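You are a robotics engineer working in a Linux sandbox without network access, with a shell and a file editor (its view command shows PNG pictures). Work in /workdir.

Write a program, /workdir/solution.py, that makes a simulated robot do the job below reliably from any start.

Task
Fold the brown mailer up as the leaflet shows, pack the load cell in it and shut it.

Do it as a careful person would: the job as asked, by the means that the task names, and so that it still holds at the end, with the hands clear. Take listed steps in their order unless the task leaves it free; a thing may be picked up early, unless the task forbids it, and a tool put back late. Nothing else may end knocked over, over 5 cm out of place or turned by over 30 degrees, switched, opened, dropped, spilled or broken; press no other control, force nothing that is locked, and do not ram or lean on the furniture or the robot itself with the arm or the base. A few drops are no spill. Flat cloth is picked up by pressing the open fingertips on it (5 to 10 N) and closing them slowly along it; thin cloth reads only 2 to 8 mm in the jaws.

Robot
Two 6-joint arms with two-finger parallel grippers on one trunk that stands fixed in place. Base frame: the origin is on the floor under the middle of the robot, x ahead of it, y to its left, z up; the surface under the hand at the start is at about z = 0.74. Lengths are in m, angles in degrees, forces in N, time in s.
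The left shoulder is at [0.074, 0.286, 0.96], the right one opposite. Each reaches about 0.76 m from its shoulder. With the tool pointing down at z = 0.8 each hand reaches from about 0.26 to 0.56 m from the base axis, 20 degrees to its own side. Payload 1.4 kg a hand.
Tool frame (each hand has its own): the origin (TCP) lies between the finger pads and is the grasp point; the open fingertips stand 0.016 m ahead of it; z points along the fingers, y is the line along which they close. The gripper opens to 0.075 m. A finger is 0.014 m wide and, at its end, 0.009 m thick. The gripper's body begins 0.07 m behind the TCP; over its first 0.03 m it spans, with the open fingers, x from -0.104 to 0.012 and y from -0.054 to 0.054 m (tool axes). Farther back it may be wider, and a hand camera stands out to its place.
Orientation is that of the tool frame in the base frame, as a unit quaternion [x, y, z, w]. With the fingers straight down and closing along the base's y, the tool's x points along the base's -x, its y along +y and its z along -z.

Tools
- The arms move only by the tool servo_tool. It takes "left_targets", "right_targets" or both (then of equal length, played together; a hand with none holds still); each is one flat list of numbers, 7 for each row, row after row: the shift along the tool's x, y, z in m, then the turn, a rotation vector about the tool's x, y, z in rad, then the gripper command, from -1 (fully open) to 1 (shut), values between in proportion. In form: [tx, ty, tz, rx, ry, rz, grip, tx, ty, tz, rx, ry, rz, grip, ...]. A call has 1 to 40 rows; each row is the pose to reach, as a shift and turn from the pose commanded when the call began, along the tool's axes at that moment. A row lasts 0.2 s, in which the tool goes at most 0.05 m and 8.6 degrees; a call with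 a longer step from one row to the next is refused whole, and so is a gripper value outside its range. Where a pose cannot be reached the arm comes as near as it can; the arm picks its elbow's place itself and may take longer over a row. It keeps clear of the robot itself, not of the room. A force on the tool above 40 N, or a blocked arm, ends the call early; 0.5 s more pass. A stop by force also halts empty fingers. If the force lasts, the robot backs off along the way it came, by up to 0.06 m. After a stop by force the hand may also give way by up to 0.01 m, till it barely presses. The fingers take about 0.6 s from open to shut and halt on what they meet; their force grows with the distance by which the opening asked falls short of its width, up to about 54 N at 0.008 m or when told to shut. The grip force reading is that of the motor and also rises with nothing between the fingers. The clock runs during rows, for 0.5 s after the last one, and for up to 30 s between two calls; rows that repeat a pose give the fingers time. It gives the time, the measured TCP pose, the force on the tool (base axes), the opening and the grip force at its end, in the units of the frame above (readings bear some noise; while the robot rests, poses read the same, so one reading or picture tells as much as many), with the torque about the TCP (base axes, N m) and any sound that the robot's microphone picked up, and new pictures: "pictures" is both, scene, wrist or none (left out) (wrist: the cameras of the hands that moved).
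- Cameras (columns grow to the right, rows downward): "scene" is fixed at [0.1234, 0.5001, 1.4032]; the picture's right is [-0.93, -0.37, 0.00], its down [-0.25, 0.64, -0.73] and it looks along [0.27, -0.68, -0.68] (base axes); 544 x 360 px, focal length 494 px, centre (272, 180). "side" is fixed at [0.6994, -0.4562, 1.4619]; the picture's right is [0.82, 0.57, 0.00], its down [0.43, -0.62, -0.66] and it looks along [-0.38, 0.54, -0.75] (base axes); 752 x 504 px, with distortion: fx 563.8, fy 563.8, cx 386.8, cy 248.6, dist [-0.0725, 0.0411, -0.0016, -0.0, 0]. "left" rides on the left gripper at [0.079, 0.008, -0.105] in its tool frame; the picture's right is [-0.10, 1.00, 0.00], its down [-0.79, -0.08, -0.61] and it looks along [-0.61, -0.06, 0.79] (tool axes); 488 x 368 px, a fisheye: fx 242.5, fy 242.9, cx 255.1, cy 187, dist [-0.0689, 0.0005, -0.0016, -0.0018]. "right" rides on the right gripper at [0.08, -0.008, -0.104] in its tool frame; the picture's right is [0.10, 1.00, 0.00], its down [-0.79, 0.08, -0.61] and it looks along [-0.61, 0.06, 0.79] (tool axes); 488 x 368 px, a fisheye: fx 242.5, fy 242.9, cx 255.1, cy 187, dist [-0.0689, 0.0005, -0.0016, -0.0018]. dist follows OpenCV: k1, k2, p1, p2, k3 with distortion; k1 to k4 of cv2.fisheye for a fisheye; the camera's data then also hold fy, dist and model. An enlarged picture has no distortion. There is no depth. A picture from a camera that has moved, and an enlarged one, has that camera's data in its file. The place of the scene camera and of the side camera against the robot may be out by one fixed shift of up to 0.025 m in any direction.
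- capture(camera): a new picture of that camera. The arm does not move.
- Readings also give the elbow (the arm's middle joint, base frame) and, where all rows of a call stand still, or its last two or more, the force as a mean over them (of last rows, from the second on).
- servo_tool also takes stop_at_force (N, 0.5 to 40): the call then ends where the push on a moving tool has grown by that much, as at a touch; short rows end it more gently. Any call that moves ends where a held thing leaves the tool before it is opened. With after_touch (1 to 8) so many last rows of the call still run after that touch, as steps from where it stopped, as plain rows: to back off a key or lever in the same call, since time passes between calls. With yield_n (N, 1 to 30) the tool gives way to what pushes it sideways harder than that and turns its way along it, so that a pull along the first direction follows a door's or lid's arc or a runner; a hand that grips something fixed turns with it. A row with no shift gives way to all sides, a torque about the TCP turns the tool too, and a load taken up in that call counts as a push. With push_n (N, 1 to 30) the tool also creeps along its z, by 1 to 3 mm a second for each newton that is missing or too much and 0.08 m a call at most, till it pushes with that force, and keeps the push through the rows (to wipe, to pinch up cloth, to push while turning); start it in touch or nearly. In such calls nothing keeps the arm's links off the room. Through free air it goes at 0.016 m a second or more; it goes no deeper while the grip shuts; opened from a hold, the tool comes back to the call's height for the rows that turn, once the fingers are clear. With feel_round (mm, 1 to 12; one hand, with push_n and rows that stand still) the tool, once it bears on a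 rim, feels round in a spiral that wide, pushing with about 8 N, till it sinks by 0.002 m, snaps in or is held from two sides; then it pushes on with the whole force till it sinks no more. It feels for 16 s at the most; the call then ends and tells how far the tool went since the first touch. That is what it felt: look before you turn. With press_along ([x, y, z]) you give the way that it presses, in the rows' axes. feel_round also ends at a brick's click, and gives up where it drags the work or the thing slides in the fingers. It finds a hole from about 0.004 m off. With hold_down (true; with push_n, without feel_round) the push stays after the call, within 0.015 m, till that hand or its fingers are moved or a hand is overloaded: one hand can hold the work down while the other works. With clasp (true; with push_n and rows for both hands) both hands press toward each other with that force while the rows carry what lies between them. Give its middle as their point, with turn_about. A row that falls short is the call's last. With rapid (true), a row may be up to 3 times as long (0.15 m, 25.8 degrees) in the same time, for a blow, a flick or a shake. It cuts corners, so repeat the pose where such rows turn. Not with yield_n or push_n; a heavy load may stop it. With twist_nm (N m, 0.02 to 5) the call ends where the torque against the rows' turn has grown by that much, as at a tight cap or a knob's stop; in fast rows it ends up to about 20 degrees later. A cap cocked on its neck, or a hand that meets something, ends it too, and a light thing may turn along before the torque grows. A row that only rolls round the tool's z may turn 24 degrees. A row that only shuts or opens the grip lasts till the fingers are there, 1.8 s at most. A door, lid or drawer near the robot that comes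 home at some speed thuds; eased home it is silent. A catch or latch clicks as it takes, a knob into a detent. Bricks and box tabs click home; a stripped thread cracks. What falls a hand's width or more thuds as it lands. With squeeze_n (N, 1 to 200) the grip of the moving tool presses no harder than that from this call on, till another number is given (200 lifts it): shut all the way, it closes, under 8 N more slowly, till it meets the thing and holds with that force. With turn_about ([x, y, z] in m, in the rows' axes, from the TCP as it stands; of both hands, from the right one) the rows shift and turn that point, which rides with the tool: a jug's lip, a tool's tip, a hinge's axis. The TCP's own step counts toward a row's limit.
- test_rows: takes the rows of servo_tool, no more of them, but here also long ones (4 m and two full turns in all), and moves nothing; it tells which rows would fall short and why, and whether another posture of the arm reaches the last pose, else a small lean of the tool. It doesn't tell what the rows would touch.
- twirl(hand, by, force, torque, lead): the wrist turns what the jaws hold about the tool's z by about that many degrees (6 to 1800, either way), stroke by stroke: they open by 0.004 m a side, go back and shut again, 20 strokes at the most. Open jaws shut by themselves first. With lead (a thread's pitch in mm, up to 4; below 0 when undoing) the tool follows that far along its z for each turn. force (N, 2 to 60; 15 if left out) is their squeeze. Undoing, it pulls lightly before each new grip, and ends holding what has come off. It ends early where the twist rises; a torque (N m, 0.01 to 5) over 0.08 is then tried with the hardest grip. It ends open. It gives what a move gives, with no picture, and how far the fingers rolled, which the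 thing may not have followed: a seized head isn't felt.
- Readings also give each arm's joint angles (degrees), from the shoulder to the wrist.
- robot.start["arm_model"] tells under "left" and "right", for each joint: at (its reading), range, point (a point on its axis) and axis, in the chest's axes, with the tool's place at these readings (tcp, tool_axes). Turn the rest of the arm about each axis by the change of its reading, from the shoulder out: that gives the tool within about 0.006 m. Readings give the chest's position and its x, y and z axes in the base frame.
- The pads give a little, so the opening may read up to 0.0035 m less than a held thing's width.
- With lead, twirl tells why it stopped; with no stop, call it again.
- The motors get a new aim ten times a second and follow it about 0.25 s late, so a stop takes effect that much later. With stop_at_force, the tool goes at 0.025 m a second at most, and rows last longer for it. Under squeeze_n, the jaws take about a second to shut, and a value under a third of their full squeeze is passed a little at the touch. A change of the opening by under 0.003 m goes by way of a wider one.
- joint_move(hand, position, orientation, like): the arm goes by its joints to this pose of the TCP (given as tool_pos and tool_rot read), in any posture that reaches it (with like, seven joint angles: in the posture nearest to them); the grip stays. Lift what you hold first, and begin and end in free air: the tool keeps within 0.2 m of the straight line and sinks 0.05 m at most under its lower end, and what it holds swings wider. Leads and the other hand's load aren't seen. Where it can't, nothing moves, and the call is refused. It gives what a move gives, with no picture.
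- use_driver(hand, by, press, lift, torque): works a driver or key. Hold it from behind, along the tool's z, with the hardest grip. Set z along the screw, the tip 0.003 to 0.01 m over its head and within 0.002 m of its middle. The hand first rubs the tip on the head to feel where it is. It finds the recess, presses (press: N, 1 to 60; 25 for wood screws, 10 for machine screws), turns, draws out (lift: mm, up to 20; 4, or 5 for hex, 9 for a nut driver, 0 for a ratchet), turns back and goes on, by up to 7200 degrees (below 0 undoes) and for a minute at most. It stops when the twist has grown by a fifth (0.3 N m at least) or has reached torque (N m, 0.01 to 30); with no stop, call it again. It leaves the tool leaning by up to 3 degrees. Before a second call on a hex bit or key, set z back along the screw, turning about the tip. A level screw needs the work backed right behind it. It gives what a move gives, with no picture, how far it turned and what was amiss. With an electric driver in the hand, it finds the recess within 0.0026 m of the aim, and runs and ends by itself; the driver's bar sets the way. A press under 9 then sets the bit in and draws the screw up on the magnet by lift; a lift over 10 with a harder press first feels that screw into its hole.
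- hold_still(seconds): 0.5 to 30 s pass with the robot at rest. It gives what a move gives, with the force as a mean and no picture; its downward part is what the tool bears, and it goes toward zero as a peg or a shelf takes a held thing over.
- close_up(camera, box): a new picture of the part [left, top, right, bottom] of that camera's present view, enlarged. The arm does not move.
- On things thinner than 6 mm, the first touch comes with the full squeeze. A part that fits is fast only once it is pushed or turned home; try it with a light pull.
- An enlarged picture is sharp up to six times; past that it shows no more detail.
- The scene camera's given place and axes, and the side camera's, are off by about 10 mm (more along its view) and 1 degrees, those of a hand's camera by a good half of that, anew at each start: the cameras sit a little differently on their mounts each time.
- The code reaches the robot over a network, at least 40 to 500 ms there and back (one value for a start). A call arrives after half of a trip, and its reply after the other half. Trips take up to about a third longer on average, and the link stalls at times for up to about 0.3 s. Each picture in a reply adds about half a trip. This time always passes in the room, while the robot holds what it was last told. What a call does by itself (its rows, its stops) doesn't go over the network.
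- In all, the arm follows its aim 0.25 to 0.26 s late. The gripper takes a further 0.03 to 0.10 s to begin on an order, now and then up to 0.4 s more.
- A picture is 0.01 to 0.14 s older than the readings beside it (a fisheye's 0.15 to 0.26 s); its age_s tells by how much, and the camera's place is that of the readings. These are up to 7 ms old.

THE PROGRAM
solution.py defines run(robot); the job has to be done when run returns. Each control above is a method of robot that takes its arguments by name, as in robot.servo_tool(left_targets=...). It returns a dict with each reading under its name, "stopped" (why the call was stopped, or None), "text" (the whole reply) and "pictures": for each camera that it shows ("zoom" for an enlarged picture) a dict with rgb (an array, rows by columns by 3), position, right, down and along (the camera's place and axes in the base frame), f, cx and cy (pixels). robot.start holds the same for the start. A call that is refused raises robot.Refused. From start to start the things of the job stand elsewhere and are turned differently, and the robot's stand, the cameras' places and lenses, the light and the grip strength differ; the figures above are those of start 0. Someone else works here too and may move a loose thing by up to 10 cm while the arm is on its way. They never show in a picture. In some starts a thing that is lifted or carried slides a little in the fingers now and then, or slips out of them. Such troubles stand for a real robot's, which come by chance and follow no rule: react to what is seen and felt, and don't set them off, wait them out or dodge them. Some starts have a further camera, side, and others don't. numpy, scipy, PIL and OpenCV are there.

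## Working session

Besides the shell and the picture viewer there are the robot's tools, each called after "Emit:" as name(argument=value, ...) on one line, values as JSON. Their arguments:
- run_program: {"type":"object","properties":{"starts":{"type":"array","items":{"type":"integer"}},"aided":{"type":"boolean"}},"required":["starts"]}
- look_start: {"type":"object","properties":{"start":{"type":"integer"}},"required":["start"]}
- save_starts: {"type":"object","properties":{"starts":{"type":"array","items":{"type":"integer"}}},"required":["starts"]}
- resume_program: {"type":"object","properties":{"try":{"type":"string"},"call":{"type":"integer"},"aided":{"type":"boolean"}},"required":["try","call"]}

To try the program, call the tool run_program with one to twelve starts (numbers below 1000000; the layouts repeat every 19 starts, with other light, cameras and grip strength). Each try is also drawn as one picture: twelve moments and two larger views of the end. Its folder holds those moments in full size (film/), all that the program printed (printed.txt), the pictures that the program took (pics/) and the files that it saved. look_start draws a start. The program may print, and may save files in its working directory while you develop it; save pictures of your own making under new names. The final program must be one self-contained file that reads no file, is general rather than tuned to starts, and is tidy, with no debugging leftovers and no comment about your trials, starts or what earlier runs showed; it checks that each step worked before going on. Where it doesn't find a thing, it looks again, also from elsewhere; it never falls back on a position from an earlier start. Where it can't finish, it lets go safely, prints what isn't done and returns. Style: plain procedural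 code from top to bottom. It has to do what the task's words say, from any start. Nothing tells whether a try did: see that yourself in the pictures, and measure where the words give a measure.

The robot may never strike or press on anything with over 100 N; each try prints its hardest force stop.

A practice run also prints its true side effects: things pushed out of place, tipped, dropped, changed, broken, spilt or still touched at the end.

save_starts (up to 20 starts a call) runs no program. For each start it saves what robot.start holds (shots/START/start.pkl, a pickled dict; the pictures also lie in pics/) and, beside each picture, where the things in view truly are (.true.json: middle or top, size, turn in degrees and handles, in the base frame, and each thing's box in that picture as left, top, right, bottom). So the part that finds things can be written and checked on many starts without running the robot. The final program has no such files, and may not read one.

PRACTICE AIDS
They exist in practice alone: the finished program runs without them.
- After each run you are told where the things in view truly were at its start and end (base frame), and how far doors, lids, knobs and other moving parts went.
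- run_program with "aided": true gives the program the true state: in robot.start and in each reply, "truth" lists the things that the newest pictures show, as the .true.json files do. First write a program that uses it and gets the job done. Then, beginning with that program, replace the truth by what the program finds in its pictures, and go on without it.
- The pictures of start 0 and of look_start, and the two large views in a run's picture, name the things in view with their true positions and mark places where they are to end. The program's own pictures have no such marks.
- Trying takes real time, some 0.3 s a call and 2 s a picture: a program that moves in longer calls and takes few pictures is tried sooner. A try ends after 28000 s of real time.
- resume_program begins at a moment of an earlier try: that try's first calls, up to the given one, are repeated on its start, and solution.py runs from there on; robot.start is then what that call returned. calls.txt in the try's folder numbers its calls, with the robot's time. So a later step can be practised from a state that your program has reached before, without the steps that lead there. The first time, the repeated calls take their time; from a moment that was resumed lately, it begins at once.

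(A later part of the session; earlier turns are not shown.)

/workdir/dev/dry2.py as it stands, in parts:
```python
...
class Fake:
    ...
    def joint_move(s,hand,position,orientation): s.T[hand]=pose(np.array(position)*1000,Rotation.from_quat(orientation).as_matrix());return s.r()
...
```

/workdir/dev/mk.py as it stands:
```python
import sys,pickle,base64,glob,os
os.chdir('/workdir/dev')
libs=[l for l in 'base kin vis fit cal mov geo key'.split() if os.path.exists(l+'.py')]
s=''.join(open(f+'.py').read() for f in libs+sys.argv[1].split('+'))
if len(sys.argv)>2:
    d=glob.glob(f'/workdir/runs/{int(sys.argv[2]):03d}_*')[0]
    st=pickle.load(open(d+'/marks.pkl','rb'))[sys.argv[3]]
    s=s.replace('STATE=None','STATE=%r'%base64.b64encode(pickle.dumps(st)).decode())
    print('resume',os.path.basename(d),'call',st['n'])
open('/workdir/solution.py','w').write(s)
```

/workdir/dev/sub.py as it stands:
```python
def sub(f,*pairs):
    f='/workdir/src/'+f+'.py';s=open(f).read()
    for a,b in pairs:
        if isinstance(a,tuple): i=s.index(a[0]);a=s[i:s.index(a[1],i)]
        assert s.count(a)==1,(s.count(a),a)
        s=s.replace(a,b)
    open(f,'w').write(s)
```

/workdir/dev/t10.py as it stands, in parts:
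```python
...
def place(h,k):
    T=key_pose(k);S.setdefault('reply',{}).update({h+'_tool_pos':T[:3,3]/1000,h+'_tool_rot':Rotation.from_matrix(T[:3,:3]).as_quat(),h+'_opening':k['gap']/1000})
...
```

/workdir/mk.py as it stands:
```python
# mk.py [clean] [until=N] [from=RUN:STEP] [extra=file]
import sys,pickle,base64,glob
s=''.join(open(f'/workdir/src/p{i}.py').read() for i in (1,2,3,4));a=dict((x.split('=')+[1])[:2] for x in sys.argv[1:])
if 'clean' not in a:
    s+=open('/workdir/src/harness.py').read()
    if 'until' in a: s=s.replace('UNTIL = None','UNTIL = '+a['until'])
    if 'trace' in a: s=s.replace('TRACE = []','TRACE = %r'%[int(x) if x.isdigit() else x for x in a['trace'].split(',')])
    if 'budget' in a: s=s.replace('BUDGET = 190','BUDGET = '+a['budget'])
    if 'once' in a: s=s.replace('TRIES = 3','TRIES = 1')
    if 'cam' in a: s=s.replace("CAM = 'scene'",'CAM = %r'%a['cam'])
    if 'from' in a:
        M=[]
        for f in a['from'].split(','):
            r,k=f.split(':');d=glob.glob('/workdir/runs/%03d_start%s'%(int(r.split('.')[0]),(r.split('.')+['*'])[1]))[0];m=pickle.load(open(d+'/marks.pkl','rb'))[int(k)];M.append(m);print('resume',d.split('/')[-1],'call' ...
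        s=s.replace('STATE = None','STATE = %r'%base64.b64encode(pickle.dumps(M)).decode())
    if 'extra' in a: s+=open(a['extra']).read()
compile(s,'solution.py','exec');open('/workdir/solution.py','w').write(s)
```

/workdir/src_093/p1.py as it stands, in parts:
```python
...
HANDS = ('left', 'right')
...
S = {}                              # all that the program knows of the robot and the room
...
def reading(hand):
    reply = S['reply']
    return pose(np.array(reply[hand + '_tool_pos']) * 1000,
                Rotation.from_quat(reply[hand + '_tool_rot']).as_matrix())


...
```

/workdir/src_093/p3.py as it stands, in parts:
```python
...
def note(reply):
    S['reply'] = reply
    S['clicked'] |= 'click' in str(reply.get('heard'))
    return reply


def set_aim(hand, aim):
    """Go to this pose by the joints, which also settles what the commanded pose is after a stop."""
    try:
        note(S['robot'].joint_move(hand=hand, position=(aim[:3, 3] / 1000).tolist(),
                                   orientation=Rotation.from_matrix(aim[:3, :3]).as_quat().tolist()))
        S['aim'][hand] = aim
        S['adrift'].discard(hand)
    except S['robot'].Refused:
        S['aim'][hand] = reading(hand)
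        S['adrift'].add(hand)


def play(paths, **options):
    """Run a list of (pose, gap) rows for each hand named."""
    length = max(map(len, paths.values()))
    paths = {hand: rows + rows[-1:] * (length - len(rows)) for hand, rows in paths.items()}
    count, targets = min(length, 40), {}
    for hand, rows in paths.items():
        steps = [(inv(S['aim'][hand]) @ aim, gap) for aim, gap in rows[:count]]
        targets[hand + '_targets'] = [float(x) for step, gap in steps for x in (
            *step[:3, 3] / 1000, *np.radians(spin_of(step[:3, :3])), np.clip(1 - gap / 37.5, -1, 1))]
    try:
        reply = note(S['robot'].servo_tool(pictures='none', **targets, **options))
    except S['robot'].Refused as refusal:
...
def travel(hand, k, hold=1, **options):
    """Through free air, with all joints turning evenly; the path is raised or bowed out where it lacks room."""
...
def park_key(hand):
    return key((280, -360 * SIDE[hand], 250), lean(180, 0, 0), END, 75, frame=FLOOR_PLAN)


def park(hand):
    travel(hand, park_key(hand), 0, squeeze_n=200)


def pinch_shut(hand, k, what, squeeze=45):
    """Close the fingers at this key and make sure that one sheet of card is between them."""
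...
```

```bash
cd /workdir; python3 - <<'EOF'
exec(open('dev/sub.py').read())
sub('p3',(('def set_aim(hand, aim):','def play(paths'),'''def set_aim(hand, aim):
    """Go to this pose by the joints, which settles the commanded pose; a stop unsettles it anew, for both hands."""
    S['aim'][hand], waiting = aim, [hand]
    for _ in range(8):
        hand = waiting.pop(0)
        aim = S['aim'][hand]
        try:
            stop = note(S['robot'].joint_move(hand=hand, position=(aim[:3, 3] / 1000).tolist(),
                                              orientation=Rotation.from_matrix(aim[:3, :3]).as_quat().tolist()))['stopped']
            S['adrift'].discard(hand)
        except S['robot'].Refused:
            stop, S['aim'][hand] = None, reading(hand)
            S['adrift'].add(hand)
        if stop:
            waiting = list(HANDS)
            if 'left the tool' not in stop:
                S['aim'] = {each: reading(each) for each in HANDS}
        if not waiting:
            break
    S['adrift'].update(waiting)


'''),
("    travel(hand, park_key(hand), 0, squeeze_n=200)\n","""    travel(hand, park_key(hand), 0, squeeze_n=200)
    if norm((reading(hand) - S['aim'][hand])[:3, 3]) > 6:
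        set_aim(hand, S['aim'][hand])
"""))
s=open('src/p3.py').read()
s=s.replace('''        aim = S['aim'][hand]
        try:
            stop = note(S['robot'].joint_move(hand=hand, position=(aim[:3, 3] / 1000).tolist(),
                                              orientation=Rotation.from_matrix(aim[:3, :3]).as_quat().tolist()))['stopped']
''','''        place, turn = S['aim'][hand][:3, 3] / 1000, Rotation.from_matrix(S['aim'][hand][:3, :3]).as_quat()
        try:
            stop = note(S['robot'].joint_move(hand=hand, position=place.tolist(), orientation=turn.tolist()))['stopped']
''')
open('src/p3.py','w').write(s)
EOF
sed -n 140,170p src/p3.py; sed -n 396,412p src/p3.py; (timeout 200 python3 dev/dry2.py 0 2>&1 | tail -n 5)
```

```text
    return reply


def set_aim(hand, aim):
    """Go to this pose by the joints, which settles the commanded pose; a stop unsettles it anew, for both hands."""
    S['aim'][hand], waiting = aim, [hand]
    for _ in range(8):
        hand = waiting.pop(0)
        place, turn = S['aim'][hand][:3, 3] / 1000, Rotation.from_matrix(S['aim'][hand][:3, :3]).as_quat()
        try:
            stop = note(S['robot'].joint_move(hand=hand, position=place.tolist(), orientation=turn.tolist()))['stopped']
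            S['adrift'].discard(hand)
        except S['robot'].Refused:
            stop, S['aim'][hand] = None, reading(hand)
            S['adrift'].add(hand)
        if stop:
            waiting = list(HANDS)
            if 'left the tool' not in stop:
                S['aim'] = {each: reading(each) for each in HANDS}
        if not waiting:
            break
    S['adrift'].update(waiting)


def play(paths, **options):
    """Run a list of (pose, gap) rows for each hand named."""
    length = max(map(len, paths.values()))
    paths = {hand: rows + rows[-1:] * (length - len(rows)) for hand, rows in paths.items()}
    count, targets = min(length, 40), {}
    for hand, rows in paths.items():
        steps = [(inv(S['aim'][hand]) @ aim, gap) for aim, gap in rows[:count]]
    S.update(mailer=frame, angles=angles, unsure={}, maybe=())
    return view


def survey():
    """Raise the hands, and find the blank and the free part of the table."""
    for hand in HANDS:
        k = key_at(reading(hand), 75)
        move(hand, backed(k, max(TABLE + 250 - k['frame'][2, 3], 0)))
        park(hand)
        set_aim(hand, S['aim'][hand])
    for inwards, by in ((60, 0), (170, 10), (120, 25)):
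        views = [snapshot(hand, vary(park_key(hand), (3 * by, SIDE[hand] * inwards, 0), turn=lean(180, 180, by)))
                 for hand in HANDS]
        S['area'] = find_work_area(views)
        frame, share = max(map(find_blank, views), key=lambda found: found[1]) if S['area'] else (None, 0)
        if share > 0.55:
0 [415.  40. -89.] 316 calls 2276 rows 60s cell slide[ 378.  -28. -102.] wedger(15, 0, 0) lev lev gripl0/64 gripr0/62 gripl0/94 cell
     deck=-7(l:raise_back_wall/carry_to/grip_wall:[250]) card=1(r:pack_cell/carry_cell:[74])
```

```bash
cd /workdir; cp -r src src_094; python3 mk.py budget=400; python3 -m py_compile solution.py; wc -l solution.py
```

```text
2209 solution.py
```

Emit:
run_program(starts=[96,97,98,100,101,103,105,106,109,112,114,123], aided=false)

```text
start 96: the program ran to its end; ended at 946 s after 405 calls; force stops 0; side effects: none; picture: runs/094_start96/film.png
truly, at the start (base frame, m): brown mailer middle [0.427, 0.062, 0.741], turned 29.0 degrees; load cell middle [0.379, -0.207, 0.758], turned -39.0 degrees; brown mailer inside top [0.425, 0.066, 0.743], turned 29.0 degrees; brown mailer left lid wing middle [0.292, 0.143, 0.741], turned to 0.0 degrees (shut 90.0, open 0.0); brown mailer left back ear middle [0.317, 0.078, 0.741], turned to 0.0 degrees (shut 90.0, open 0.0); brown mailer lid middle [0.361, 0.181, 0.741], turned to -0.0 degrees (shut 90.0, open 0.0); brown mailer back wall middle [0.393, 0.122, 0.741], turned to -0.0 degrees (shut 90.0, open 0.0); brown mailer tuck flap middle [0.331, 0.236, 0.741], turned to -0.0 degrees (shut 90.0, open 0.0); brown mailer left outer wall middle [0.341, 0.015, 0.741], turned to -0.0 degrees (shut 90.0, open 0.0); brown mailer left wall top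 middle [0.316, 0.002, 0.741], turned to -0.0 degrees (shut 90.0, open 0.0); red cable nut middle [0.485, -0.427, 0.897], turned -90.0 degrees; brown mailer left inner wall middle [0.293, -0.012, 0.741], turned to -0.0 degrees (shut 90.0, open 0.0); brown mailer right lid wing middle [0.431, 0.219, 0.741], turned to 0.0 degrees (shut 90.0, open 0.0); cable bushing middle [0.485, -0.427, 0.881], turned -90.0 degrees; brown mailer right back ear middle [0.472, 0.164, 0.741], turned to 0.0 degrees (shut 90.0, open 0.0); blue head plate middle [0.485, -0.427, 0.869], turned -90.0 degrees
truly, at the end (base frame, m): brown mailer middle [0.436, 0.063, 0.741], turned -96.0 degrees; load cell middle [0.439, 0.067, 0.761], turned -7.0 degrees; brown mailer inside top [0.439, 0.063, 0.743], turned -96.0 degrees; red cable nut middle [0.485, -0.427, 0.897], turned -90.0 degrees; cable bushing middle [0.485, -0.427, 0.881], turned -90.0 degrees; blue head plate middle [0.485, -0.427, 0.869], turned -90.0 degrees; rubber middle [0.485, -0.427, 0.855], turned -90.0 degrees; neck disc middle [0.485, -0.427, 0.842], turned -90.0 degrees; rubber middle [0.485, -0.427, 0.83], turned -90.0 degrees; neck disc middle [0.485, -0.427, 0.817], turned -90.0 degrees; rubber middle [0.485, -0.427, 0.805], turned -90.0 degrees; neck disc middle [0.485, -0.427, 0.792], turned -90.0 degrees; rubber middle [0.485, -0.427, 0.78], turned -90.0 degrees; brown mailer left wall top middle [0.442, 0.133, 0.791], turned to 79.7 degrees (shut 90.0, open 0.0); brown mailer left front ear middle [0.417, 0.135, 0.765], turned to 89.3 degrees (shut 90.0, open 0.0); cracked rubber middle [0.515, -0.287, 0.748], turned -90.0 degrees
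truly, parts that move: brown mailer left lid wing turns from 90 (shut) to 0 (open) degrees: 0 at the start, 0 to 172 on the way, 98.8 at the end; brown mailer left back ear turns from 90 (shut) to 0 (open) degrees: 0 at the start, -2 to 156.6 on the way, 89.3 at the end; brown mailer lid turns from 90 (shut) to 0 (open) degrees: -0 at the start, -1.3 to 91.7 on the way, 91.6 at the end; brown mailer back wall turns from 90 (shut) to 0 (open) degrees: -0 at the start, -0 to 136 on the way, 91.6 at the end; brown mailer tuck flap turns from 90 (shut) to 0 (open) degrees: -0 at the start, -0 to 118.6 on the way, 87.8 at the end; brown mailer left outer wall turns from 90 (shut) to 0 (open) degrees: -0 at the start, -0 to 90.5 on the way, 89.5 at the end; brown mailer left wall top turns from 90 (shut) to 0 (open) degrees: -0 at the start, -0 to 94.7 on the way, 79.7 at the end; brown mailer left inner wall turns from 90 (shut) to 0 (open) degrees: -0 at the start, -0 to 109.6 on the way, 99.3 at the end

start 97: the program ran to its end; ended at 990 s after 429 calls; force stops 1, the hardest at 40 N; side effects: none; picture: runs/094_start97/film.png
truly, at the start (base frame, m): brown mailer middle [0.384, -0.075, 0.741], turned -61.0 degrees; load cell middle [0.345, -0.251, 0.758], turned -69.0 degrees; brown mailer inside top [0.388, -0.073, 0.743], turned -61.0 degrees; red cable nut middle [0.435, -0.477, 0.897], turned -90.0 degrees; cable bushing middle [0.435, -0.477, 0.881], turned -90.0 degrees; blue head plate middle [0.435, -0.477, 0.869], turned -90.0 degrees; brown mailer right front ear middle [0.369, -0.185, 0.741], turned to -0.0 degrees (shut 90.0, open 0.0); rubber middle [0.435, -0.477, 0.855], turned -90.0 degrees; neck disc middle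 [0.435, -0.477, 0.842], turned -90.0 degrees; rubber middle [0.435, -0.477, 0.83], turned -90.0 degrees; cracked rubber middle [0.465, -0.337, 0.748], turned -90.0 degrees; brown mailer right inner wall middle [0.459, -0.208, 0.741], turned to -0.0 degrees (shut 90.0, open 0.0); brown mailer right wall top middle [0.446, -0.184, 0.741], turned to -0.0 degrees (shut 90.0, open 0.0); neck disc middle [0.435, -0.477, 0.817], turned -90.0 degrees; brown mailer right outer wall middle [0.432, -0.16, 0.741], turned to -0.0 degrees (shut 90.0, open 0.0); rubber middle [0.435, -0.477, 0.805], turned -90.0 degrees
truly, at the end (base frame, m): brown mailer middle [0.421, 0.044, 0.741], turned -93.0 degrees; load cell middle [0.42, 0.048, 0.761], turned 0.0 degrees; brown mailer inside top [0.425, 0.044, 0.743], turned -93.0 degrees; red cable nut middle [0.435, -0.477, 0.897], turned -90.0 degrees; cable bushing middle [0.435, -0.477, 0.881], turned -90.0 degrees; blue head plate middle [0.435, -0.477, 0.869], turned -90.0 degrees; rubber middle [0.435, -0.477, 0.855], turned -90.0 degrees; neck disc middle [0.435, -0.477, 0.842], turned -90.0 degrees; rubber middle [0.435, -0.477, 0.83], turned -90.0 degrees; neck disc middle [0.435, -0.477, 0.817], turned -90.0 degrees; rubber middle [0.435, -0.477, 0.805], turned -90.0 degrees; neck disc middle [0.435, -0.477, 0.792], turned -90.0 degrees; rubber middle [0.435, -0.477, 0.78], turned -90.0 degrees; cracked rubber middle [0.465, -0.337, 0.748], turned -90.0 degrees; brown mailer left wall top middle [0.425, 0.114, 0.791], turned to 79.4 degrees (shut 90.0, open 0.0); brown mailer left front ear middle [0.399, 0.115, 0.765], turned to 89.3 degrees (shut 90.0, open 0.0)
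truly, parts that move: brown mailer right front ear turns from 90 (shut) to 0 (open) degrees: -0 at the start, -0 to 137.2 on the way, 89.3 at the end; brown mailer right inner wall turns from 90 (shut) to 0 (open) degrees: -0 at the start, -0 to 111.1 on the way, 98.8 at the end; brown mailer right wall top turns from 90 (shut) to 0 (open) degrees: -0 at the start, -0.1 to 99.2 on the way, 80.2 at the end; brown mailer right outer wall turns from 90 (shut) to 0 (open) degrees: -0 at the start, -0 to 90.5 on the way, 89.5 at the end; brown mailer front wall turns from 90 (shut) to 0 (open) degrees: 0 at the start, 0 to 112.7 on the way, 88.9 at the end; brown mailer left back ear turns from 90 (shut) to 0 (open) degrees: 0 at the start, -1.4 to 149 on the way, 89.3 at the end; brown mailer left lid wing turns from 90 (shut) to 0 (open) degrees: 0 at the start, -0.2 to 172 on the way, 97.5 at the end; brown mailer back wall turns from 90 (shut) to 0 (open) degrees: -0 at the start, -0 to 135.5 on the way, 91.5 at the end

start 98: the program ran to its end; ended at 1110 s after 433 calls; force stops 0; side effects: none; picture: runs/094_start98/film.png
truly, at the start (base frame, m): brown mailer middle [0.433, 0.135, 0.741], turned -142.0 degrees; load cell middle [0.408, -0.113, 0.758], turned 3.0 degrees; brown mailer inside top [0.435, 0.132, 0.743], turned -142.0 degrees; brown mailer front wall middle [0.391, 0.188, 0.741], turned to 0.0 degrees (shut 90.0, open 0.0); brown mailer right front ear middle [0.322, 0.132, 0.741], turned to -0.0 degrees (shut 90.0, open 0.0); brown mailer right outer wall middle [0.356, 0.074, 0.741], turned to -0.0 degrees (shut 90.0, open 0.0); brown mailer left front ear middle [0.461, 0.242, 0.741], turned to -0.0 degrees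 (shut 90.0, open 0.0); brown mailer right wall top middle [0.334, 0.057, 0.741], turned to -0.0 degrees (shut 90.0, open 0.0); brown mailer right inner wall middle [0.313, 0.04, 0.741], turned to -0.0 degrees (shut 90.0, open 0.0); brown mailer right back ear middle [0.405, 0.028, 0.741], turned to 0.0 degrees (shut 90.0, open 0.0); brown mailer left outer wall middle [0.51, 0.196, 0.741], turned to -0.0 degrees (shut 90.0, open 0.0); brown mailer right lid wing middle [0.455, -0.021, 0.741], turned to 0.0 degrees (shut 90.0, open 0.0); brown mailer back wall middle [0.476, 0.081, 0.741], turned to -0.0 degrees (shut 90.0, open 0.0); brown mailer left wall top middle [0.532, 0.213, 0.741], turned to -0.0 degrees (shut 90.0, open 0.0); cracked rubber middle [0.465, -0.237, 0.748], turned -90.0 degrees; brown mailer left back ear middle [0.544, 0.138, 0.741], turned to 0.0 degrees (shut 90.0, open 0.0)
truly, at the end (base frame, m): brown mailer middle [0.415, 0.109, 0.741], turned -94.0 degrees; load cell middle [0.427, 0.119, 0.761], turned -33.0 degrees; brown mailer inside top [0.419, 0.109, 0.743], turned -94.0 degrees; red cable nut middle [0.435, -0.377, 0.897], turned -90.0 degrees; cable bushing middle [0.435, -0.377, 0.881], turned -90.0 degrees; blue head plate middle [0.435, -0.377, 0.869], turned -90.0 degrees; rubber middle [0.435, -0.377, 0.855], turned -90.0 degrees; neck disc middle [0.435, -0.377, 0.842], turned -90.0 degrees; rubber middle [0.435, -0.377, 0.83], turned -90.0 degrees; neck disc middle [0.435, -0.377, 0.817], turned -90.0 degrees; rubber middle [0.435, -0.377, 0.805], turned -90.0 degrees; neck disc middle [0.435, -0.377, 0.792], turned -90.0 degrees; brown mailer left wall top middle [0.419, 0.18, 0.791], turned to 79.0 degrees (shut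 90.0, open 0.0); cracked rubber middle [0.465, -0.237, 0.748], turned -90.0 degrees; brown mailer left outer wall middle [0.419, 0.183, 0.766], turned to 89.5 degrees (shut 90.0, open 0.0); brown mailer left inner wall middle [0.419, 0.176, 0.768], turned to 100.0 degrees (shut 90.0, open 0.0)
truly, parts that move: brown mailer front wall turns from 90 (shut) to 0 (open) degrees: 0 at the start, 0 to 95.2 on the way, 88.9 at the end; brown mailer right front ear turns from 90 (shut) to 0 (open) degrees: -0 at the start, -0.4 to 137.4 on the way, 89.3 at the end; brown mailer right outer wall turns from 90 (shut) to 0 (open) degrees: -0 at the start, -0 to 90.5 on the way, 89.5 at the end; brown mailer left front ear turns from 90 (shut) to 0 (open) degrees: -0 at the start, -0 to 137.8 on the way, 89.3 at the end; brown mailer right wall top turns from 90 (shut) to 0 (open) degrees: -0 at the start, -0 to 97.4 on the way, 79 at the end; brown mailer right inner wall turns from 90 (shut) to 0 (open) degrees: -0 at the start, -0 to 109.1 on the way, 100 at the end; brown mailer right back ear turns from 90 (shut) to 0 (open) degrees: 0 at the start, -2.2 to 157.9 on the way, 89.3 at the end; brown mailer left outer wall turns from 90 (shut) to 0 (open) degrees: -0 at the start, -0 to 90.5 on the way, 89.5 at the end

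start 100: the program ran to its end; ended at 840 s after 412 calls; force stops 0; side effects: none; picture: runs/094_start100/film.png
truly, at the start (base frame, m): brown mailer middle [0.508, 0.215, 0.741], turned -124.0 degrees; load cell middle [0.585, -0.058, 0.758], turned -114.0 degrees; brown mailer inside top [0.511, 0.213, 0.743], turned -124.0 degrees; brown mailer right front ear middle [0.403, 0.178, 0.741], turned to -0.0 degrees (shut 90.0, open 0.0); brown mailer front wall middle [0.451, 0.252, 0.741], turned to 0.0 degrees (shut 90.0, open 0.0); brown mailer right outer wall middle [0.454, 0.133, 0.741], turned to -0.0 degrees (shut 90.0, open 0.0); brown mailer right wall top middle [0.438, 0.11, 0.741], turned to -0.0 degrees (shut 90.0, open 0.0); brown mailer right inner wall middle [0.423, 0.087, 0.741], turned to -0.0 degrees (shut 90.0, open 0.0); brown mailer left front ear middle [0.501, 0.325, 0.741], turned to -0.0 degrees (shut 90.0, open 0.0); red cable nut middle [0.535, -0.277, 0.897], turned -90.0 degrees; cable bushing middle [0.535, -0.277, 0.881], turned -90.0 degrees; blue head plate middle [0.535, -0.277, 0.869], turned -90.0 degrees; rubber middle [0.535, -0.277, 0.855], turned -90.0 degrees; neck disc middle [0.535, -0.277, 0.842], turned -90.0 degrees; rubber middle [0.535, -0.277, 0.83], turned -90.0 degrees; neck disc middle [0.535, -0.277, 0.817], turned -90.0 degrees
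truly, at the end (base frame, m): brown mailer middle [0.416, 0.188, 0.741], turned -102.0 degrees; load cell middle [0.422, 0.189, 0.761], turned -83.0 degrees; brown mailer inside top [0.42, 0.187, 0.743], turned -102.0 degrees; red cable nut middle [0.535, -0.277, 0.897], turned -90.0 degrees; brown mailer left wall top middle [0.431, 0.257, 0.791], turned to 79.6 degrees (shut 90.0, open 0.0); cable bushing middle [0.535, -0.277, 0.881], turned -90.0 degrees; brown mailer left front ear middle [0.405, 0.262, 0.765], turned to 89.3 degrees (shut 90.0, open 0.0); blue head plate middle [0.535, -0.277, 0.869], turned -90.0 degrees; rubber middle [0.535, -0.277, 0.855], turned -90.0 degrees; brown mailer left lid wing middle [0.43, 0.246, 0.771], turned to 97.0 degrees (shut 90.0, open 0.0); brown mailer left outer wall middle [0.431, 0.26, 0.766], turned to 89.5 degrees (shut 90.0, open 0.0); brown mailer left inner wall middle [0.43, 0.253, 0.768], turned to 99.4 degrees (shut 90.0, open 0.0); brown mailer front wall middle [0.373, 0.197, 0.766], turned to 88.9 degrees (shut 90.0, open 0.0); neck disc middle [0.535, -0.277, 0.842], turned -90.0 degrees; brown mailer tuck flap middle [0.376, 0.197, 0.765], turned to 87.7 degrees (shut 90.0, open 0.0); brown mailer lid middle [0.417, 0.188, 0.788], turned to 91.7 degrees (shut 90.0, open 0.0)
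truly, parts that move: brown mailer right front ear turns from 90 (shut) to 0 (open) degrees: -0 at the start, -0.1 to 137.5 on the way, 89.3 at the end; brown mailer front wall turns from 90 (shut) to 0 (open) degrees: 0 at the start, 0 to 109.4 on the way, 88.9 at the end; brown mailer right outer wall turns from 90 (shut) to 0 (open) degrees: -0 at the start, -0 to 90.6 on the way, 89.5 at the end; brown mailer right wall top turns from 90 (shut) to 0 (open) degrees: -0 at the start, -0 to 97.5 on the way, 80.2 at the end; brown mailer right inner wall turns from 90 (shut) to 0 (open) degrees: -0 at the start, -0 to 110.6 on the way, 98.8 at the end; brown mailer left front ear turns from 90 (shut) to 0 (open) degrees: -0 at the start, -0 to 142.5 on the way, 89.3 at the end; brown mailer left outer wall turns from 90 (shut) to 0 (open) degrees: -0 at the start, -0 to 90.6 on the way, 89.5 at the end; brown mailer back wall turns from 90 (shut) to 0 (open) degrees: -0 at the start, -0 to 136 on the way, 91.5 at the end

start 101: the program ran to its end; ended at 949 s after 409 calls; force stops 0; side effects: none; picture: runs/094_start101/film.png
truly, at the start (base frame, m): brown mailer middle [0.283, 0.232, 0.741], turned -118.0 degrees; load cell middle [0.393, -0.057, 0.758], turned 55.0 degrees; brown mailer inside top [0.286, 0.23, 0.743], turned -118.0 degrees; red cable nut middle [0.385, -0.327, 0.897], turned -90.0 degrees; cable bushing middle [0.385, -0.327, 0.881], turned -90.0 degrees; blue head plate middle [0.385, -0.327, 0.869], turned -90.0 degrees; rubber middle [0.385, -0.327, 0.855], turned -90.0 degrees; neck disc middle [0.385, -0.327, 0.842], turned -90.0 degrees; rubber middle [0.385, -0.327, 0.83], turned -90.0 degrees;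 neck disc middle [0.385, -0.327, 0.817], turned -90.0 degrees; rubber middle [0.385, -0.327, 0.805], turned -90.0 degrees; neck disc middle [0.385, -0.327, 0.792], turned -90.0 degrees; rubber middle [0.385, -0.327, 0.78], turned -90.0 degrees; brown mailer front wall middle [0.223, 0.264, 0.741], turned to 0.0 degrees (shut 90.0, open 0.0); brown mailer left front ear middle [0.265, 0.342, 0.741], turned to -0.0 degrees (shut 90.0, open 0.0); brown mailer left outer wall middle [0.329, 0.319, 0.741], turned to -0.0 degrees (shut 90.0, open 0.0)
truly, at the end (base frame, m): brown mailer middle [0.419, 0.181, 0.741], turned -88.0 degrees; load cell middle [0.556, -0.111, 0.758], turned 41.0 degrees; brown mailer inside top [0.423, 0.181, 0.743], turned -88.0 degrees; red cable nut middle [0.385, -0.327, 0.897], turned -90.0 degrees; cable bushing middle [0.385, -0.327, 0.881], turned -90.0 degrees; blue head plate middle [0.385, -0.327, 0.869], turned -90.0 degrees; rubber middle [0.385, -0.327, 0.855], turned -90.0 degrees; neck disc middle [0.385, -0.327, 0.842], turned -90.0 degrees; rubber middle [0.385, -0.327, 0.83], turned -90.0 degrees; neck disc middle [0.385, -0.327, 0.817], turned -90.0 degrees; neck disc middle [0.385, -0.327, 0.792], turned -90.0 degrees; brown mailer left lid wing middle [0.465, 0.261, 0.833], turned to 0.7 degrees (shut 90.0, open 0.0); brown mailer left wall top middle [0.417, 0.251, 0.791], turned to 79.9 degrees (shut 90.0, open 0.0); brown mailer tuck flap middle [0.471, 0.182, 0.896], turned to 0.1 degrees (shut 90.0, open 0.0); brown mailer left front ear middle [0.39, 0.25, 0.765], turned to 89.3 degrees (shut 90.0, open 0.0); brown mailer left outer wall middle [0.417, 0.254, 0.766], turned to 89.5 degrees (shut 90.0, open 0.0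)
truly, parts that move: brown mailer front wall turns from 90 (shut) to 0 (open) degrees: 0 at the start, 0 to 118.6 on the way, 87.6 at the end; brown mailer left front ear turns from 90 (shut) to 0 (open) degrees: -0 at the start, -0 to 137.3 on the way, 89.3 at the end; brown mailer left outer wall turns from 90 (shut) to 0 (open) degrees: -0 at the start, -0 to 90.6 on the way, 89.5 at the end; brown mailer left wall top turns from 90 (shut) to 0 (open) degrees: -0 at the start, -0 to 95 on the way, 79.9 at the end; brown mailer left back ear turns from 90 (shut) to 0 (open) degrees: 0 at the start, -2.2 to 154.4 on the way, 89.3 at the end; brown mailer left inner wall turns from 90 (shut) to 0 (open) degrees: -0 at the start, -0 to 107.6 on the way, 99.1 at the end; brown mailer back wall turns from 90 (shut) to 0 (open) degrees: -0 at the start, -0 to 136.1 on the way, 87.9 at the end; brown mailer right outer wall turns from 90 (shut) to 0 (open) degrees: -0 at the start, -0 to 90.5 on the way, 89.5 at the end

start 103: the program ran to its end; ended at 1012 s after 462 calls; force stops 0; side effects: none; picture: runs/094_start103/film.png
truly, at the start (base frame, m): brown mailer middle [0.351, 0.118, 0.741], turned -61.0 degrees; load cell middle [0.596, 0.008, 0.758], turned 162.0 degrees; brown mailer inside top [0.355, 0.12, 0.743], turned -61.0 degrees; red cable nut middle [0.485, -0.377, 0.897], turned -90.0 degrees; cable bushing middle [0.485, -0.377, 0.881], turned -90.0 degrees; blue head plate middle [0.485, -0.377, 0.869], turned -90.0 degrees; rubber middle [0.485, -0.377, 0.855], turned -90.0 degrees; neck disc middle [0.485, -0.377, 0.842], turned -90.0 degrees; rubber middle [0.485, -0.377, 0.83], turned -90.0 degrees; neck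 disc middle [0.485, -0.377, 0.817], turned -90.0 degrees; rubber middle [0.485, -0.377, 0.805], turned -90.0 degrees; neck disc middle [0.485, -0.377, 0.792], turned -90.0 degrees; rubber middle [0.485, -0.377, 0.78], turned -90.0 degrees; brown mailer left back ear middle [0.367, 0.228, 0.741], turned to 0.0 degrees (shut 90.0, open 0.0); brown mailer left wall top middle [0.291, 0.229, 0.741], turned to -0.0 degrees (shut 90.0, open 0.0); brown mailer left inner wall middle [0.278, 0.252, 0.741], turned to -0.0 degrees (shut 90.0, open 0.0)
truly, at the end (base frame, m): brown mailer middle [0.452, 0.124, 0.741], turned -94.0 degrees; load cell middle [0.452, 0.126, 0.761], turned 120.0 degrees; brown mailer inside top [0.456, 0.123, 0.743], turned -94.0 degrees; red cable nut middle [0.485, -0.377, 0.897], turned -90.0 degrees; cable bushing middle [0.485, -0.377, 0.881], turned -90.0 degrees; blue head plate middle [0.485, -0.377, 0.869], turned -90.0 degrees; rubber middle [0.485, -0.377, 0.855], turned -90.0 degrees; neck disc middle [0.485, -0.377, 0.842], turned -90.0 degrees; rubber middle [0.485, -0.377, 0.83], turned -90.0 degrees; neck disc middle [0.485, -0.377, 0.817], turned -90.0 degrees; rubber middle [0.485, -0.377, 0.805], turned -90.0 degrees; neck disc middle [0.485, -0.377, 0.792], turned -90.0 degrees; rubber middle [0.485, -0.377, 0.78], turned -90.0 degrees; brown mailer left wall top middle [0.457, 0.194, 0.791], turned to 80.0 degrees (shut 90.0, open 0.0); brown mailer left front ear middle [0.431, 0.195, 0.765], turned to 89.3 degrees (shut 90.0, open 0.0); brown mailer left outer wall middle [0.457, 0.197, 0.766], turned to 89.5 degrees (shut 90.0, open 0.0)
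truly, parts that move: brown mailer left back ear turns from 90 (shut) to 0 (open) degrees: 0 at the start, -2.5 to 157.3 on the way, 89.3 at the end; brown mailer left wall top turns from 90 (shut) to 0 (open) degrees: -0 at the start, -0 to 97.4 on the way, 80 at the end; brown mailer left inner wall turns from 90 (shut) to 0 (open) degrees: -0 at the start, -0 to 111 on the way, 99 at the end; brown mailer left outer wall turns from 90 (shut) to 0 (open) degrees: -0 at the start, -0 to 90.5 on the way, 89.5 at the end; brown mailer left front ear turns from 90 (shut) to 0 (open) degrees: -0 at the start, -0 to 140.8 on the way, 89.3 at the end; brown mailer back wall turns from 90 (shut) to 0 (open) degrees: -0 at the start, -0 to 136.5 on the way, 91.5 at the end; brown mailer lid turns from 90 (shut) to 0 (open) degrees: -0 at the start, -2.4 to 91.7 on the way, 91.7 at the end; brown mailer left lid wing turns from 90 (shut) to 0 (open) degrees: 0 at the start, 0 to 172 on the way, 98.2 at the end

start 105: the program ran to its end; ended at 880 s after 423 calls; force stops 0; side effects: none; picture: runs/094_start105/film.png
truly, at the start (base frame, m): brown mailer middle [0.4, 0.043, 0.741], turned -73.0 degrees; load cell middle [0.547, -0.141, 0.758], turned 27.0 degrees; brown mailer inside top [0.404, 0.044, 0.743], turned -73.0 degrees; brown mailer left front ear middle [0.31, 0.108, 0.741], turned to -0.0 degrees (shut 90.0, open 0.0); brown mailer left outer wall middle [0.371, 0.137, 0.741], turned to -0.0 degrees (shut 90.0, open 0.0); brown mailer left wall top middle [0.363, 0.163, 0.741], turned to -0.0 degrees (shut 90.0, open 0.0); red cable nut middle [0.435, -0.377, 0.897], turned -90.0 degrees; brown mailer front wall middle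 [0.335, 0.023, 0.741], turned to 0.0 degrees (shut 90.0, open 0.0); brown mailer left inner wall middle [0.355, 0.189, 0.741], turned to -0.0 degrees (shut 90.0, open 0.0); cable bushing middle [0.435, -0.377, 0.881], turned -90.0 degrees; blue head plate middle [0.435, -0.377, 0.869], turned -90.0 degrees; brown mailer right front ear middle [0.363, -0.061, 0.741], turned to -0.0 degrees (shut 90.0, open 0.0); brown mailer right inner wall middle [0.446, -0.103, 0.741], turned to -0.0 degrees (shut 90.0, open 0.0); cracked rubber middle [0.465, -0.237, 0.748], turned -90.0 degrees; rubber middle [0.435, -0.377, 0.855], turned -90.0 degrees; brown mailer right wall top middle [0.438, -0.077, 0.741], turned to -0.0 degrees (shut 90.0, open 0.0)
truly, at the end (base frame, m): brown mailer middle [0.417, 0.116, 0.741], turned -97.0 degrees; load cell middle [0.422, 0.124, 0.761], turned 10.0 degrees; brown mailer inside top [0.421, 0.116, 0.743], turned -97.0 degrees; red cable nut middle [0.435, -0.377, 0.897], turned -90.0 degrees; cable bushing middle [0.435, -0.377, 0.881], turned -90.0 degrees; blue head plate middle [0.435, -0.377, 0.869], turned -90.0 degrees; rubber middle [0.435, -0.377, 0.855], turned -90.0 degrees; neck disc middle [0.435, -0.377, 0.842], turned -90.0 degrees; rubber middle [0.435, -0.377, 0.83], turned -90.0 degrees; neck disc middle [0.435, -0.377, 0.817], turned -90.0 degrees; rubber middle [0.435, -0.377, 0.805], turned -90.0 degrees; neck disc middle [0.435, -0.377, 0.792], turned -90.0 degrees; rubber middle [0.435, -0.377, 0.78], turned -90.0 degrees; brown mailer left wall top middle [0.426, 0.186, 0.791], turned to 79.5 degrees (shut 90.0, open 0.0); brown mailer left front ear middle [0.4, 0.189, 0.765], turned to 89.3 degrees (shut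 90.0, open 0.0); cracked rubber middle [0.465, -0.237, 0.748], turned -90.0 degrees
truly, parts that move: brown mailer left front ear turns from 90 (shut) to 0 (open) degrees: -0 at the start, -0 to 139.1 on the way, 89.3 at the end; brown mailer left outer wall turns from 90 (shut) to 0 (open) degrees: -0 at the start, -0 to 90.5 on the way, 89.5 at the end; brown mailer left wall top turns from 90 (shut) to 0 (open) degrees: -0 at the start, -0 to 97.1 on the way, 79.5 at the end; brown mailer front wall turns from 90 (shut) to 0 (open) degrees: 0 at the start, 0 to 97.2 on the way, 88.9 at the end; brown mailer left inner wall turns from 90 (shut) to 0 (open) degrees: -0 at the start, -0 to 109.4 on the way, 99.5 at the end; brown mailer right front ear turns from 90 (shut) to 0 (open) degrees: -0 at the start, -0.1 to 136.9 on the way, 89.3 at the end; brown mailer right inner wall turns from 90 (shut) to 0 (open) degrees: -0 at the start, -0 to 106.6 on the way, 99.8 at the end; brown mailer right wall top turns from 90 (shut) to 0 (open) degrees: -0 at the start, -0 to 98.8 on the way, 79.2 at the end

start 106: the program ran to its end; ended at 927 s after 460 calls; force stops 0; side effects: none; picture: runs/094_start106/film.png
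truly, at the start (base frame, m): brown mailer middle [0.316, 0.095, 0.741], turned 161.0 degrees; load cell middle [0.406, -0.132, 0.758], turned 93.0 degrees; brown mailer inside top [0.315, 0.091, 0.743], turned 161.0 degrees; brown mailer front wall middle [0.338, 0.159, 0.741], turned to 0.0 degrees (shut 90.0, open 0.0); brown mailer right front ear middle [0.254, 0.187, 0.741], turned to -0.0 degrees (shut 90.0, open 0.0); brown mailer left front ear middle [0.421, 0.129, 0.741], turned to -0.0 degrees (shut 90.0, open 0.0); brown mailer tuck flap middle [0.251, -0.093, 0.741], turned to -0.0 degrees (shut 90.0, open 0.0); brown mailer left lid wing middle [0.347, -0.059, 0.741], turned to 0.0 degrees (shut 90.0, open 0.0); brown mailer right outer wall middle [0.223, 0.127, 0.741], turned to -0.0 degrees (shut 90.0, open 0.0); brown mailer left outer wall middle [0.409, 0.063, 0.741], turned to -0.0 degrees (shut 90.0, open 0.0); brown mailer lid middle [0.272, -0.033, 0.741], turned to -0.0 degrees (shut 90.0, open 0.0); brown mailer right wall top middle [0.197, 0.136, 0.741], turned to -0.0 degrees (shut 90.0, open 0.0); brown mailer left wall top middle [0.435, 0.054, 0.741], turned to -0.0 degrees (shut 90.0, open 0.0); brown mailer back wall middle [0.294, 0.03, 0.741], turned to -0.0 degrees (shut 90.0, open 0.0); brown mailer right inner wall middle [0.171, 0.144, 0.741], turned to -0.0 degrees (shut 90.0, open 0.0); brown mailer left back ear middle [0.378, 0.003, 0.741], turned to 0.0 degrees (shut 90.0, open 0.0)
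truly, at the end (base frame, m): brown mailer middle [0.372, 0.064, 0.741], turned -97.0 degrees; load cell middle [0.378, 0.064, 0.761], turned 143.0 degrees; brown mailer inside top [0.376, 0.063, 0.743], turned -97.0 degrees; red cable nut middle [0.385, -0.427, 0.897], turned -90.0 degrees; cable bushing middle [0.385, -0.427, 0.881], turned -90.0 degrees; blue head plate middle [0.385, -0.427, 0.869], turned -90.0 degrees; rubber middle [0.385, -0.427, 0.855], turned -90.0 degrees; neck disc middle [0.385, -0.427, 0.842], turned -90.0 degrees; rubber middle [0.385, -0.427, 0.83], turned -90.0 degrees; neck disc middle [0.385, -0.427, 0.817], turned -90.0 degrees; rubber middle [0.385, -0.427, 0.805], turned -90.0 degrees; neck disc middle [0.385, -0.427, 0.792], turned -90.0 degrees; rubber middle [0.385, -0.427, 0.78], turned -90.0 degrees; cracked rubber middle [0.415, -0.287, 0.748], turned -90.0 degrees; brown mailer left wall top middle [0.38, 0.134, 0.791], turned to 80.4 degrees (shut 90.0, open 0.0); brown mailer left front ear middle [0.355, 0.136, 0.764], turned to 89.3 degrees (shut 90.0, open 0.0)
truly, parts that move: brown mailer front wall turns from 90 (shut) to 0 (open) degrees: 0 at the start, 0 to 115.5 on the way, 91.6 at the end; brown mailer right front ear turns from 90 (shut) to 0 (open) degrees: -0 at the start, -0 to 137.2 on the way, 89.3 at the end; brown mailer left front ear turns from 90 (shut) to 0 (open) degrees: -0 at the start, -0 to 138.6 on the way, 89.3 at the end; brown mailer tuck flap turns from 90 (shut) to 0 (open) degrees: -0 at the start, -0 to 109.8 on the way, 72.5 at the end; brown mailer left lid wing turns from 90 (shut) to 0 (open) degrees: 0 at the start, -0.5 to 172 on the way, 96.9 at the end; brown mailer right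 outer wall turns from 90 (shut) to 0 (open) degrees: -0 at the start, -0 to 90.6 on the way, 89.5 at the end; brown mailer left outer wall turns from 90 (shut) to 0 (open) degrees: -0 at the start, -0 to 89.5 on the way, 89.4 at the end; brown mailer lid turns from 90 (shut) to 0 (open) degrees: -0 at the start, -1.2 to 109.7 on the way, 104.7 at the end

start 109: the program ran to its end; ended at 1402 s after 528 calls; force stops 1, the hardest at 40 N; side effects: none; picture: runs/094_start109/film.png
truly, at the start (base frame, m): brown mailer middle [0.245, 0.207, 0.741], turned -67.0 degrees; load cell middle [0.437, -0.001, 0.758], turned -148.0 degrees; brown mailer inside top [0.249, 0.209, 0.743], turned -67.0 degrees; red cable nut middle [0.385, -0.277, 0.897], turned -90.0 degrees; cable bushing middle [0.385, -0.277, 0.881], turned -90.0 degrees; blue head plate middle [0.385, -0.277, 0.869], turned -90.0 degrees; rubber middle [0.385, -0.277, 0.855], turned -90.0 degrees; neck disc middle [0.385, -0.277, 0.842], turned -90.0 degrees; rubber middle [0.385, -0.277, 0.83], turned -90.0 degrees; neck disc middle [0.385, -0.277, 0.817], turned -90.0 degrees; rubber middle [0.385, -0.277, 0.805], turned -90.0 degrees; neck disc middle [0.385, -0.277, 0.792], turned -90.0 degrees; rubber middle [0.385, -0.277, 0.78], turned -90.0 degrees; scrap tray middle [0.425, -0.422, 0.752], turned -90.0 degrees; brown mailer left back ear middle [0.271, 0.315, 0.741], turned to 0.0 degrees (shut 90.0, open 0.0); brown mailer back wall middle [0.308, 0.234, 0.741], turned to -0.0 degrees (shut 90.0, open 0.0)
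truly, at the end (base frame, m): brown mailer middle [0.427, 0.206, 0.741], turned -94.0 degrees; brown mailer inside top [0.431, 0.206, 0.743], turned -94.0 degrees; red cable nut middle [0.385, -0.277, 0.897], turned -90.0 degrees; cable bushing middle [0.385, -0.277, 0.881], turned -90.0 degrees; blue head plate middle [0.385, -0.277, 0.869], turned -90.0 degrees; rubber middle [0.385, -0.277, 0.855], turned -90.0 degrees; neck disc middle [0.385, -0.277, 0.842], turned -90.0 degrees; rubber middle [0.385, -0.277, 0.83], turned -90.0 degrees; neck disc middle [0.385, -0.277, 0.817], turned -90.0 degrees; rubber middle [0.385, -0.277, 0.805], turned -90.0 degrees; neck disc middle [0.385, -0.277, 0.792], turned -90.0 degrees; brown mailer left wall top middle [0.432, 0.276, 0.791], turned to 79.7 degrees (shut 90.0, open 0.0); brown mailer left lid wing middle [0.432, 0.265, 0.771], turned to 100.1 degrees (shut 90.0, open 0.0); brown mailer left outer wall middle [0.432, 0.28, 0.766], turned to 89.5 degrees (shut 90.0, open 0.0); brown mailer left inner wall middle [0.432, 0.273, 0.768], turned to 99.4 degrees (shut 90.0, open 0.0); brown mailer front wall middle [0.383, 0.209, 0.766], turned to 88.9 degrees (shut 90.0, open 0.0)
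truly, parts that move: brown mailer left back ear turns from 90 (shut) to 0 (open) degrees: 0 at the start, -1.8 to 154.7 on the way, 89.3 at the end; brown mailer back wall turns from 90 (shut) to 0 (open) degrees: -0 at the start, -0.1 to 135.8 on the way, 91.5 at the end; brown mailer left lid wing turns from 90 (shut) to 0 (open) degrees: 0 at the start, -0.5 to 172 on the way, 100.1 at the end; brown mailer left wall top turns from 90 (shut) to 0 (open) degrees: -0 at the start, -0 to 96.5 on the way, 79.7 at the end; brown mailer left outer wall turns from 90 (shut) to 0 (open) degrees: -0 at the start, -0 to 90.6 on the way, 89.5 at the end; brown mailer left inner wall turns from 90 (shut) to 0 (open) degrees: -0 at the start, -0 to 110.4 on the way, 99.4 at the end; brown mailer lid turns from 90 (shut) to 0 (open) degrees: -0 at the start, -3.7 to 91.7 on the way, 91.7 at the end; brown mailer left front ear turns from 90 (shut) to 0 (open) degrees: -0 at the start, -0 to 137.7 on the way, 89.3 at the end

start 112: the program ran to its end; ended at 870 s after 431 calls; force stops 1, the hardest at 40 N; side effects: none; picture: runs/094_start112/film.png
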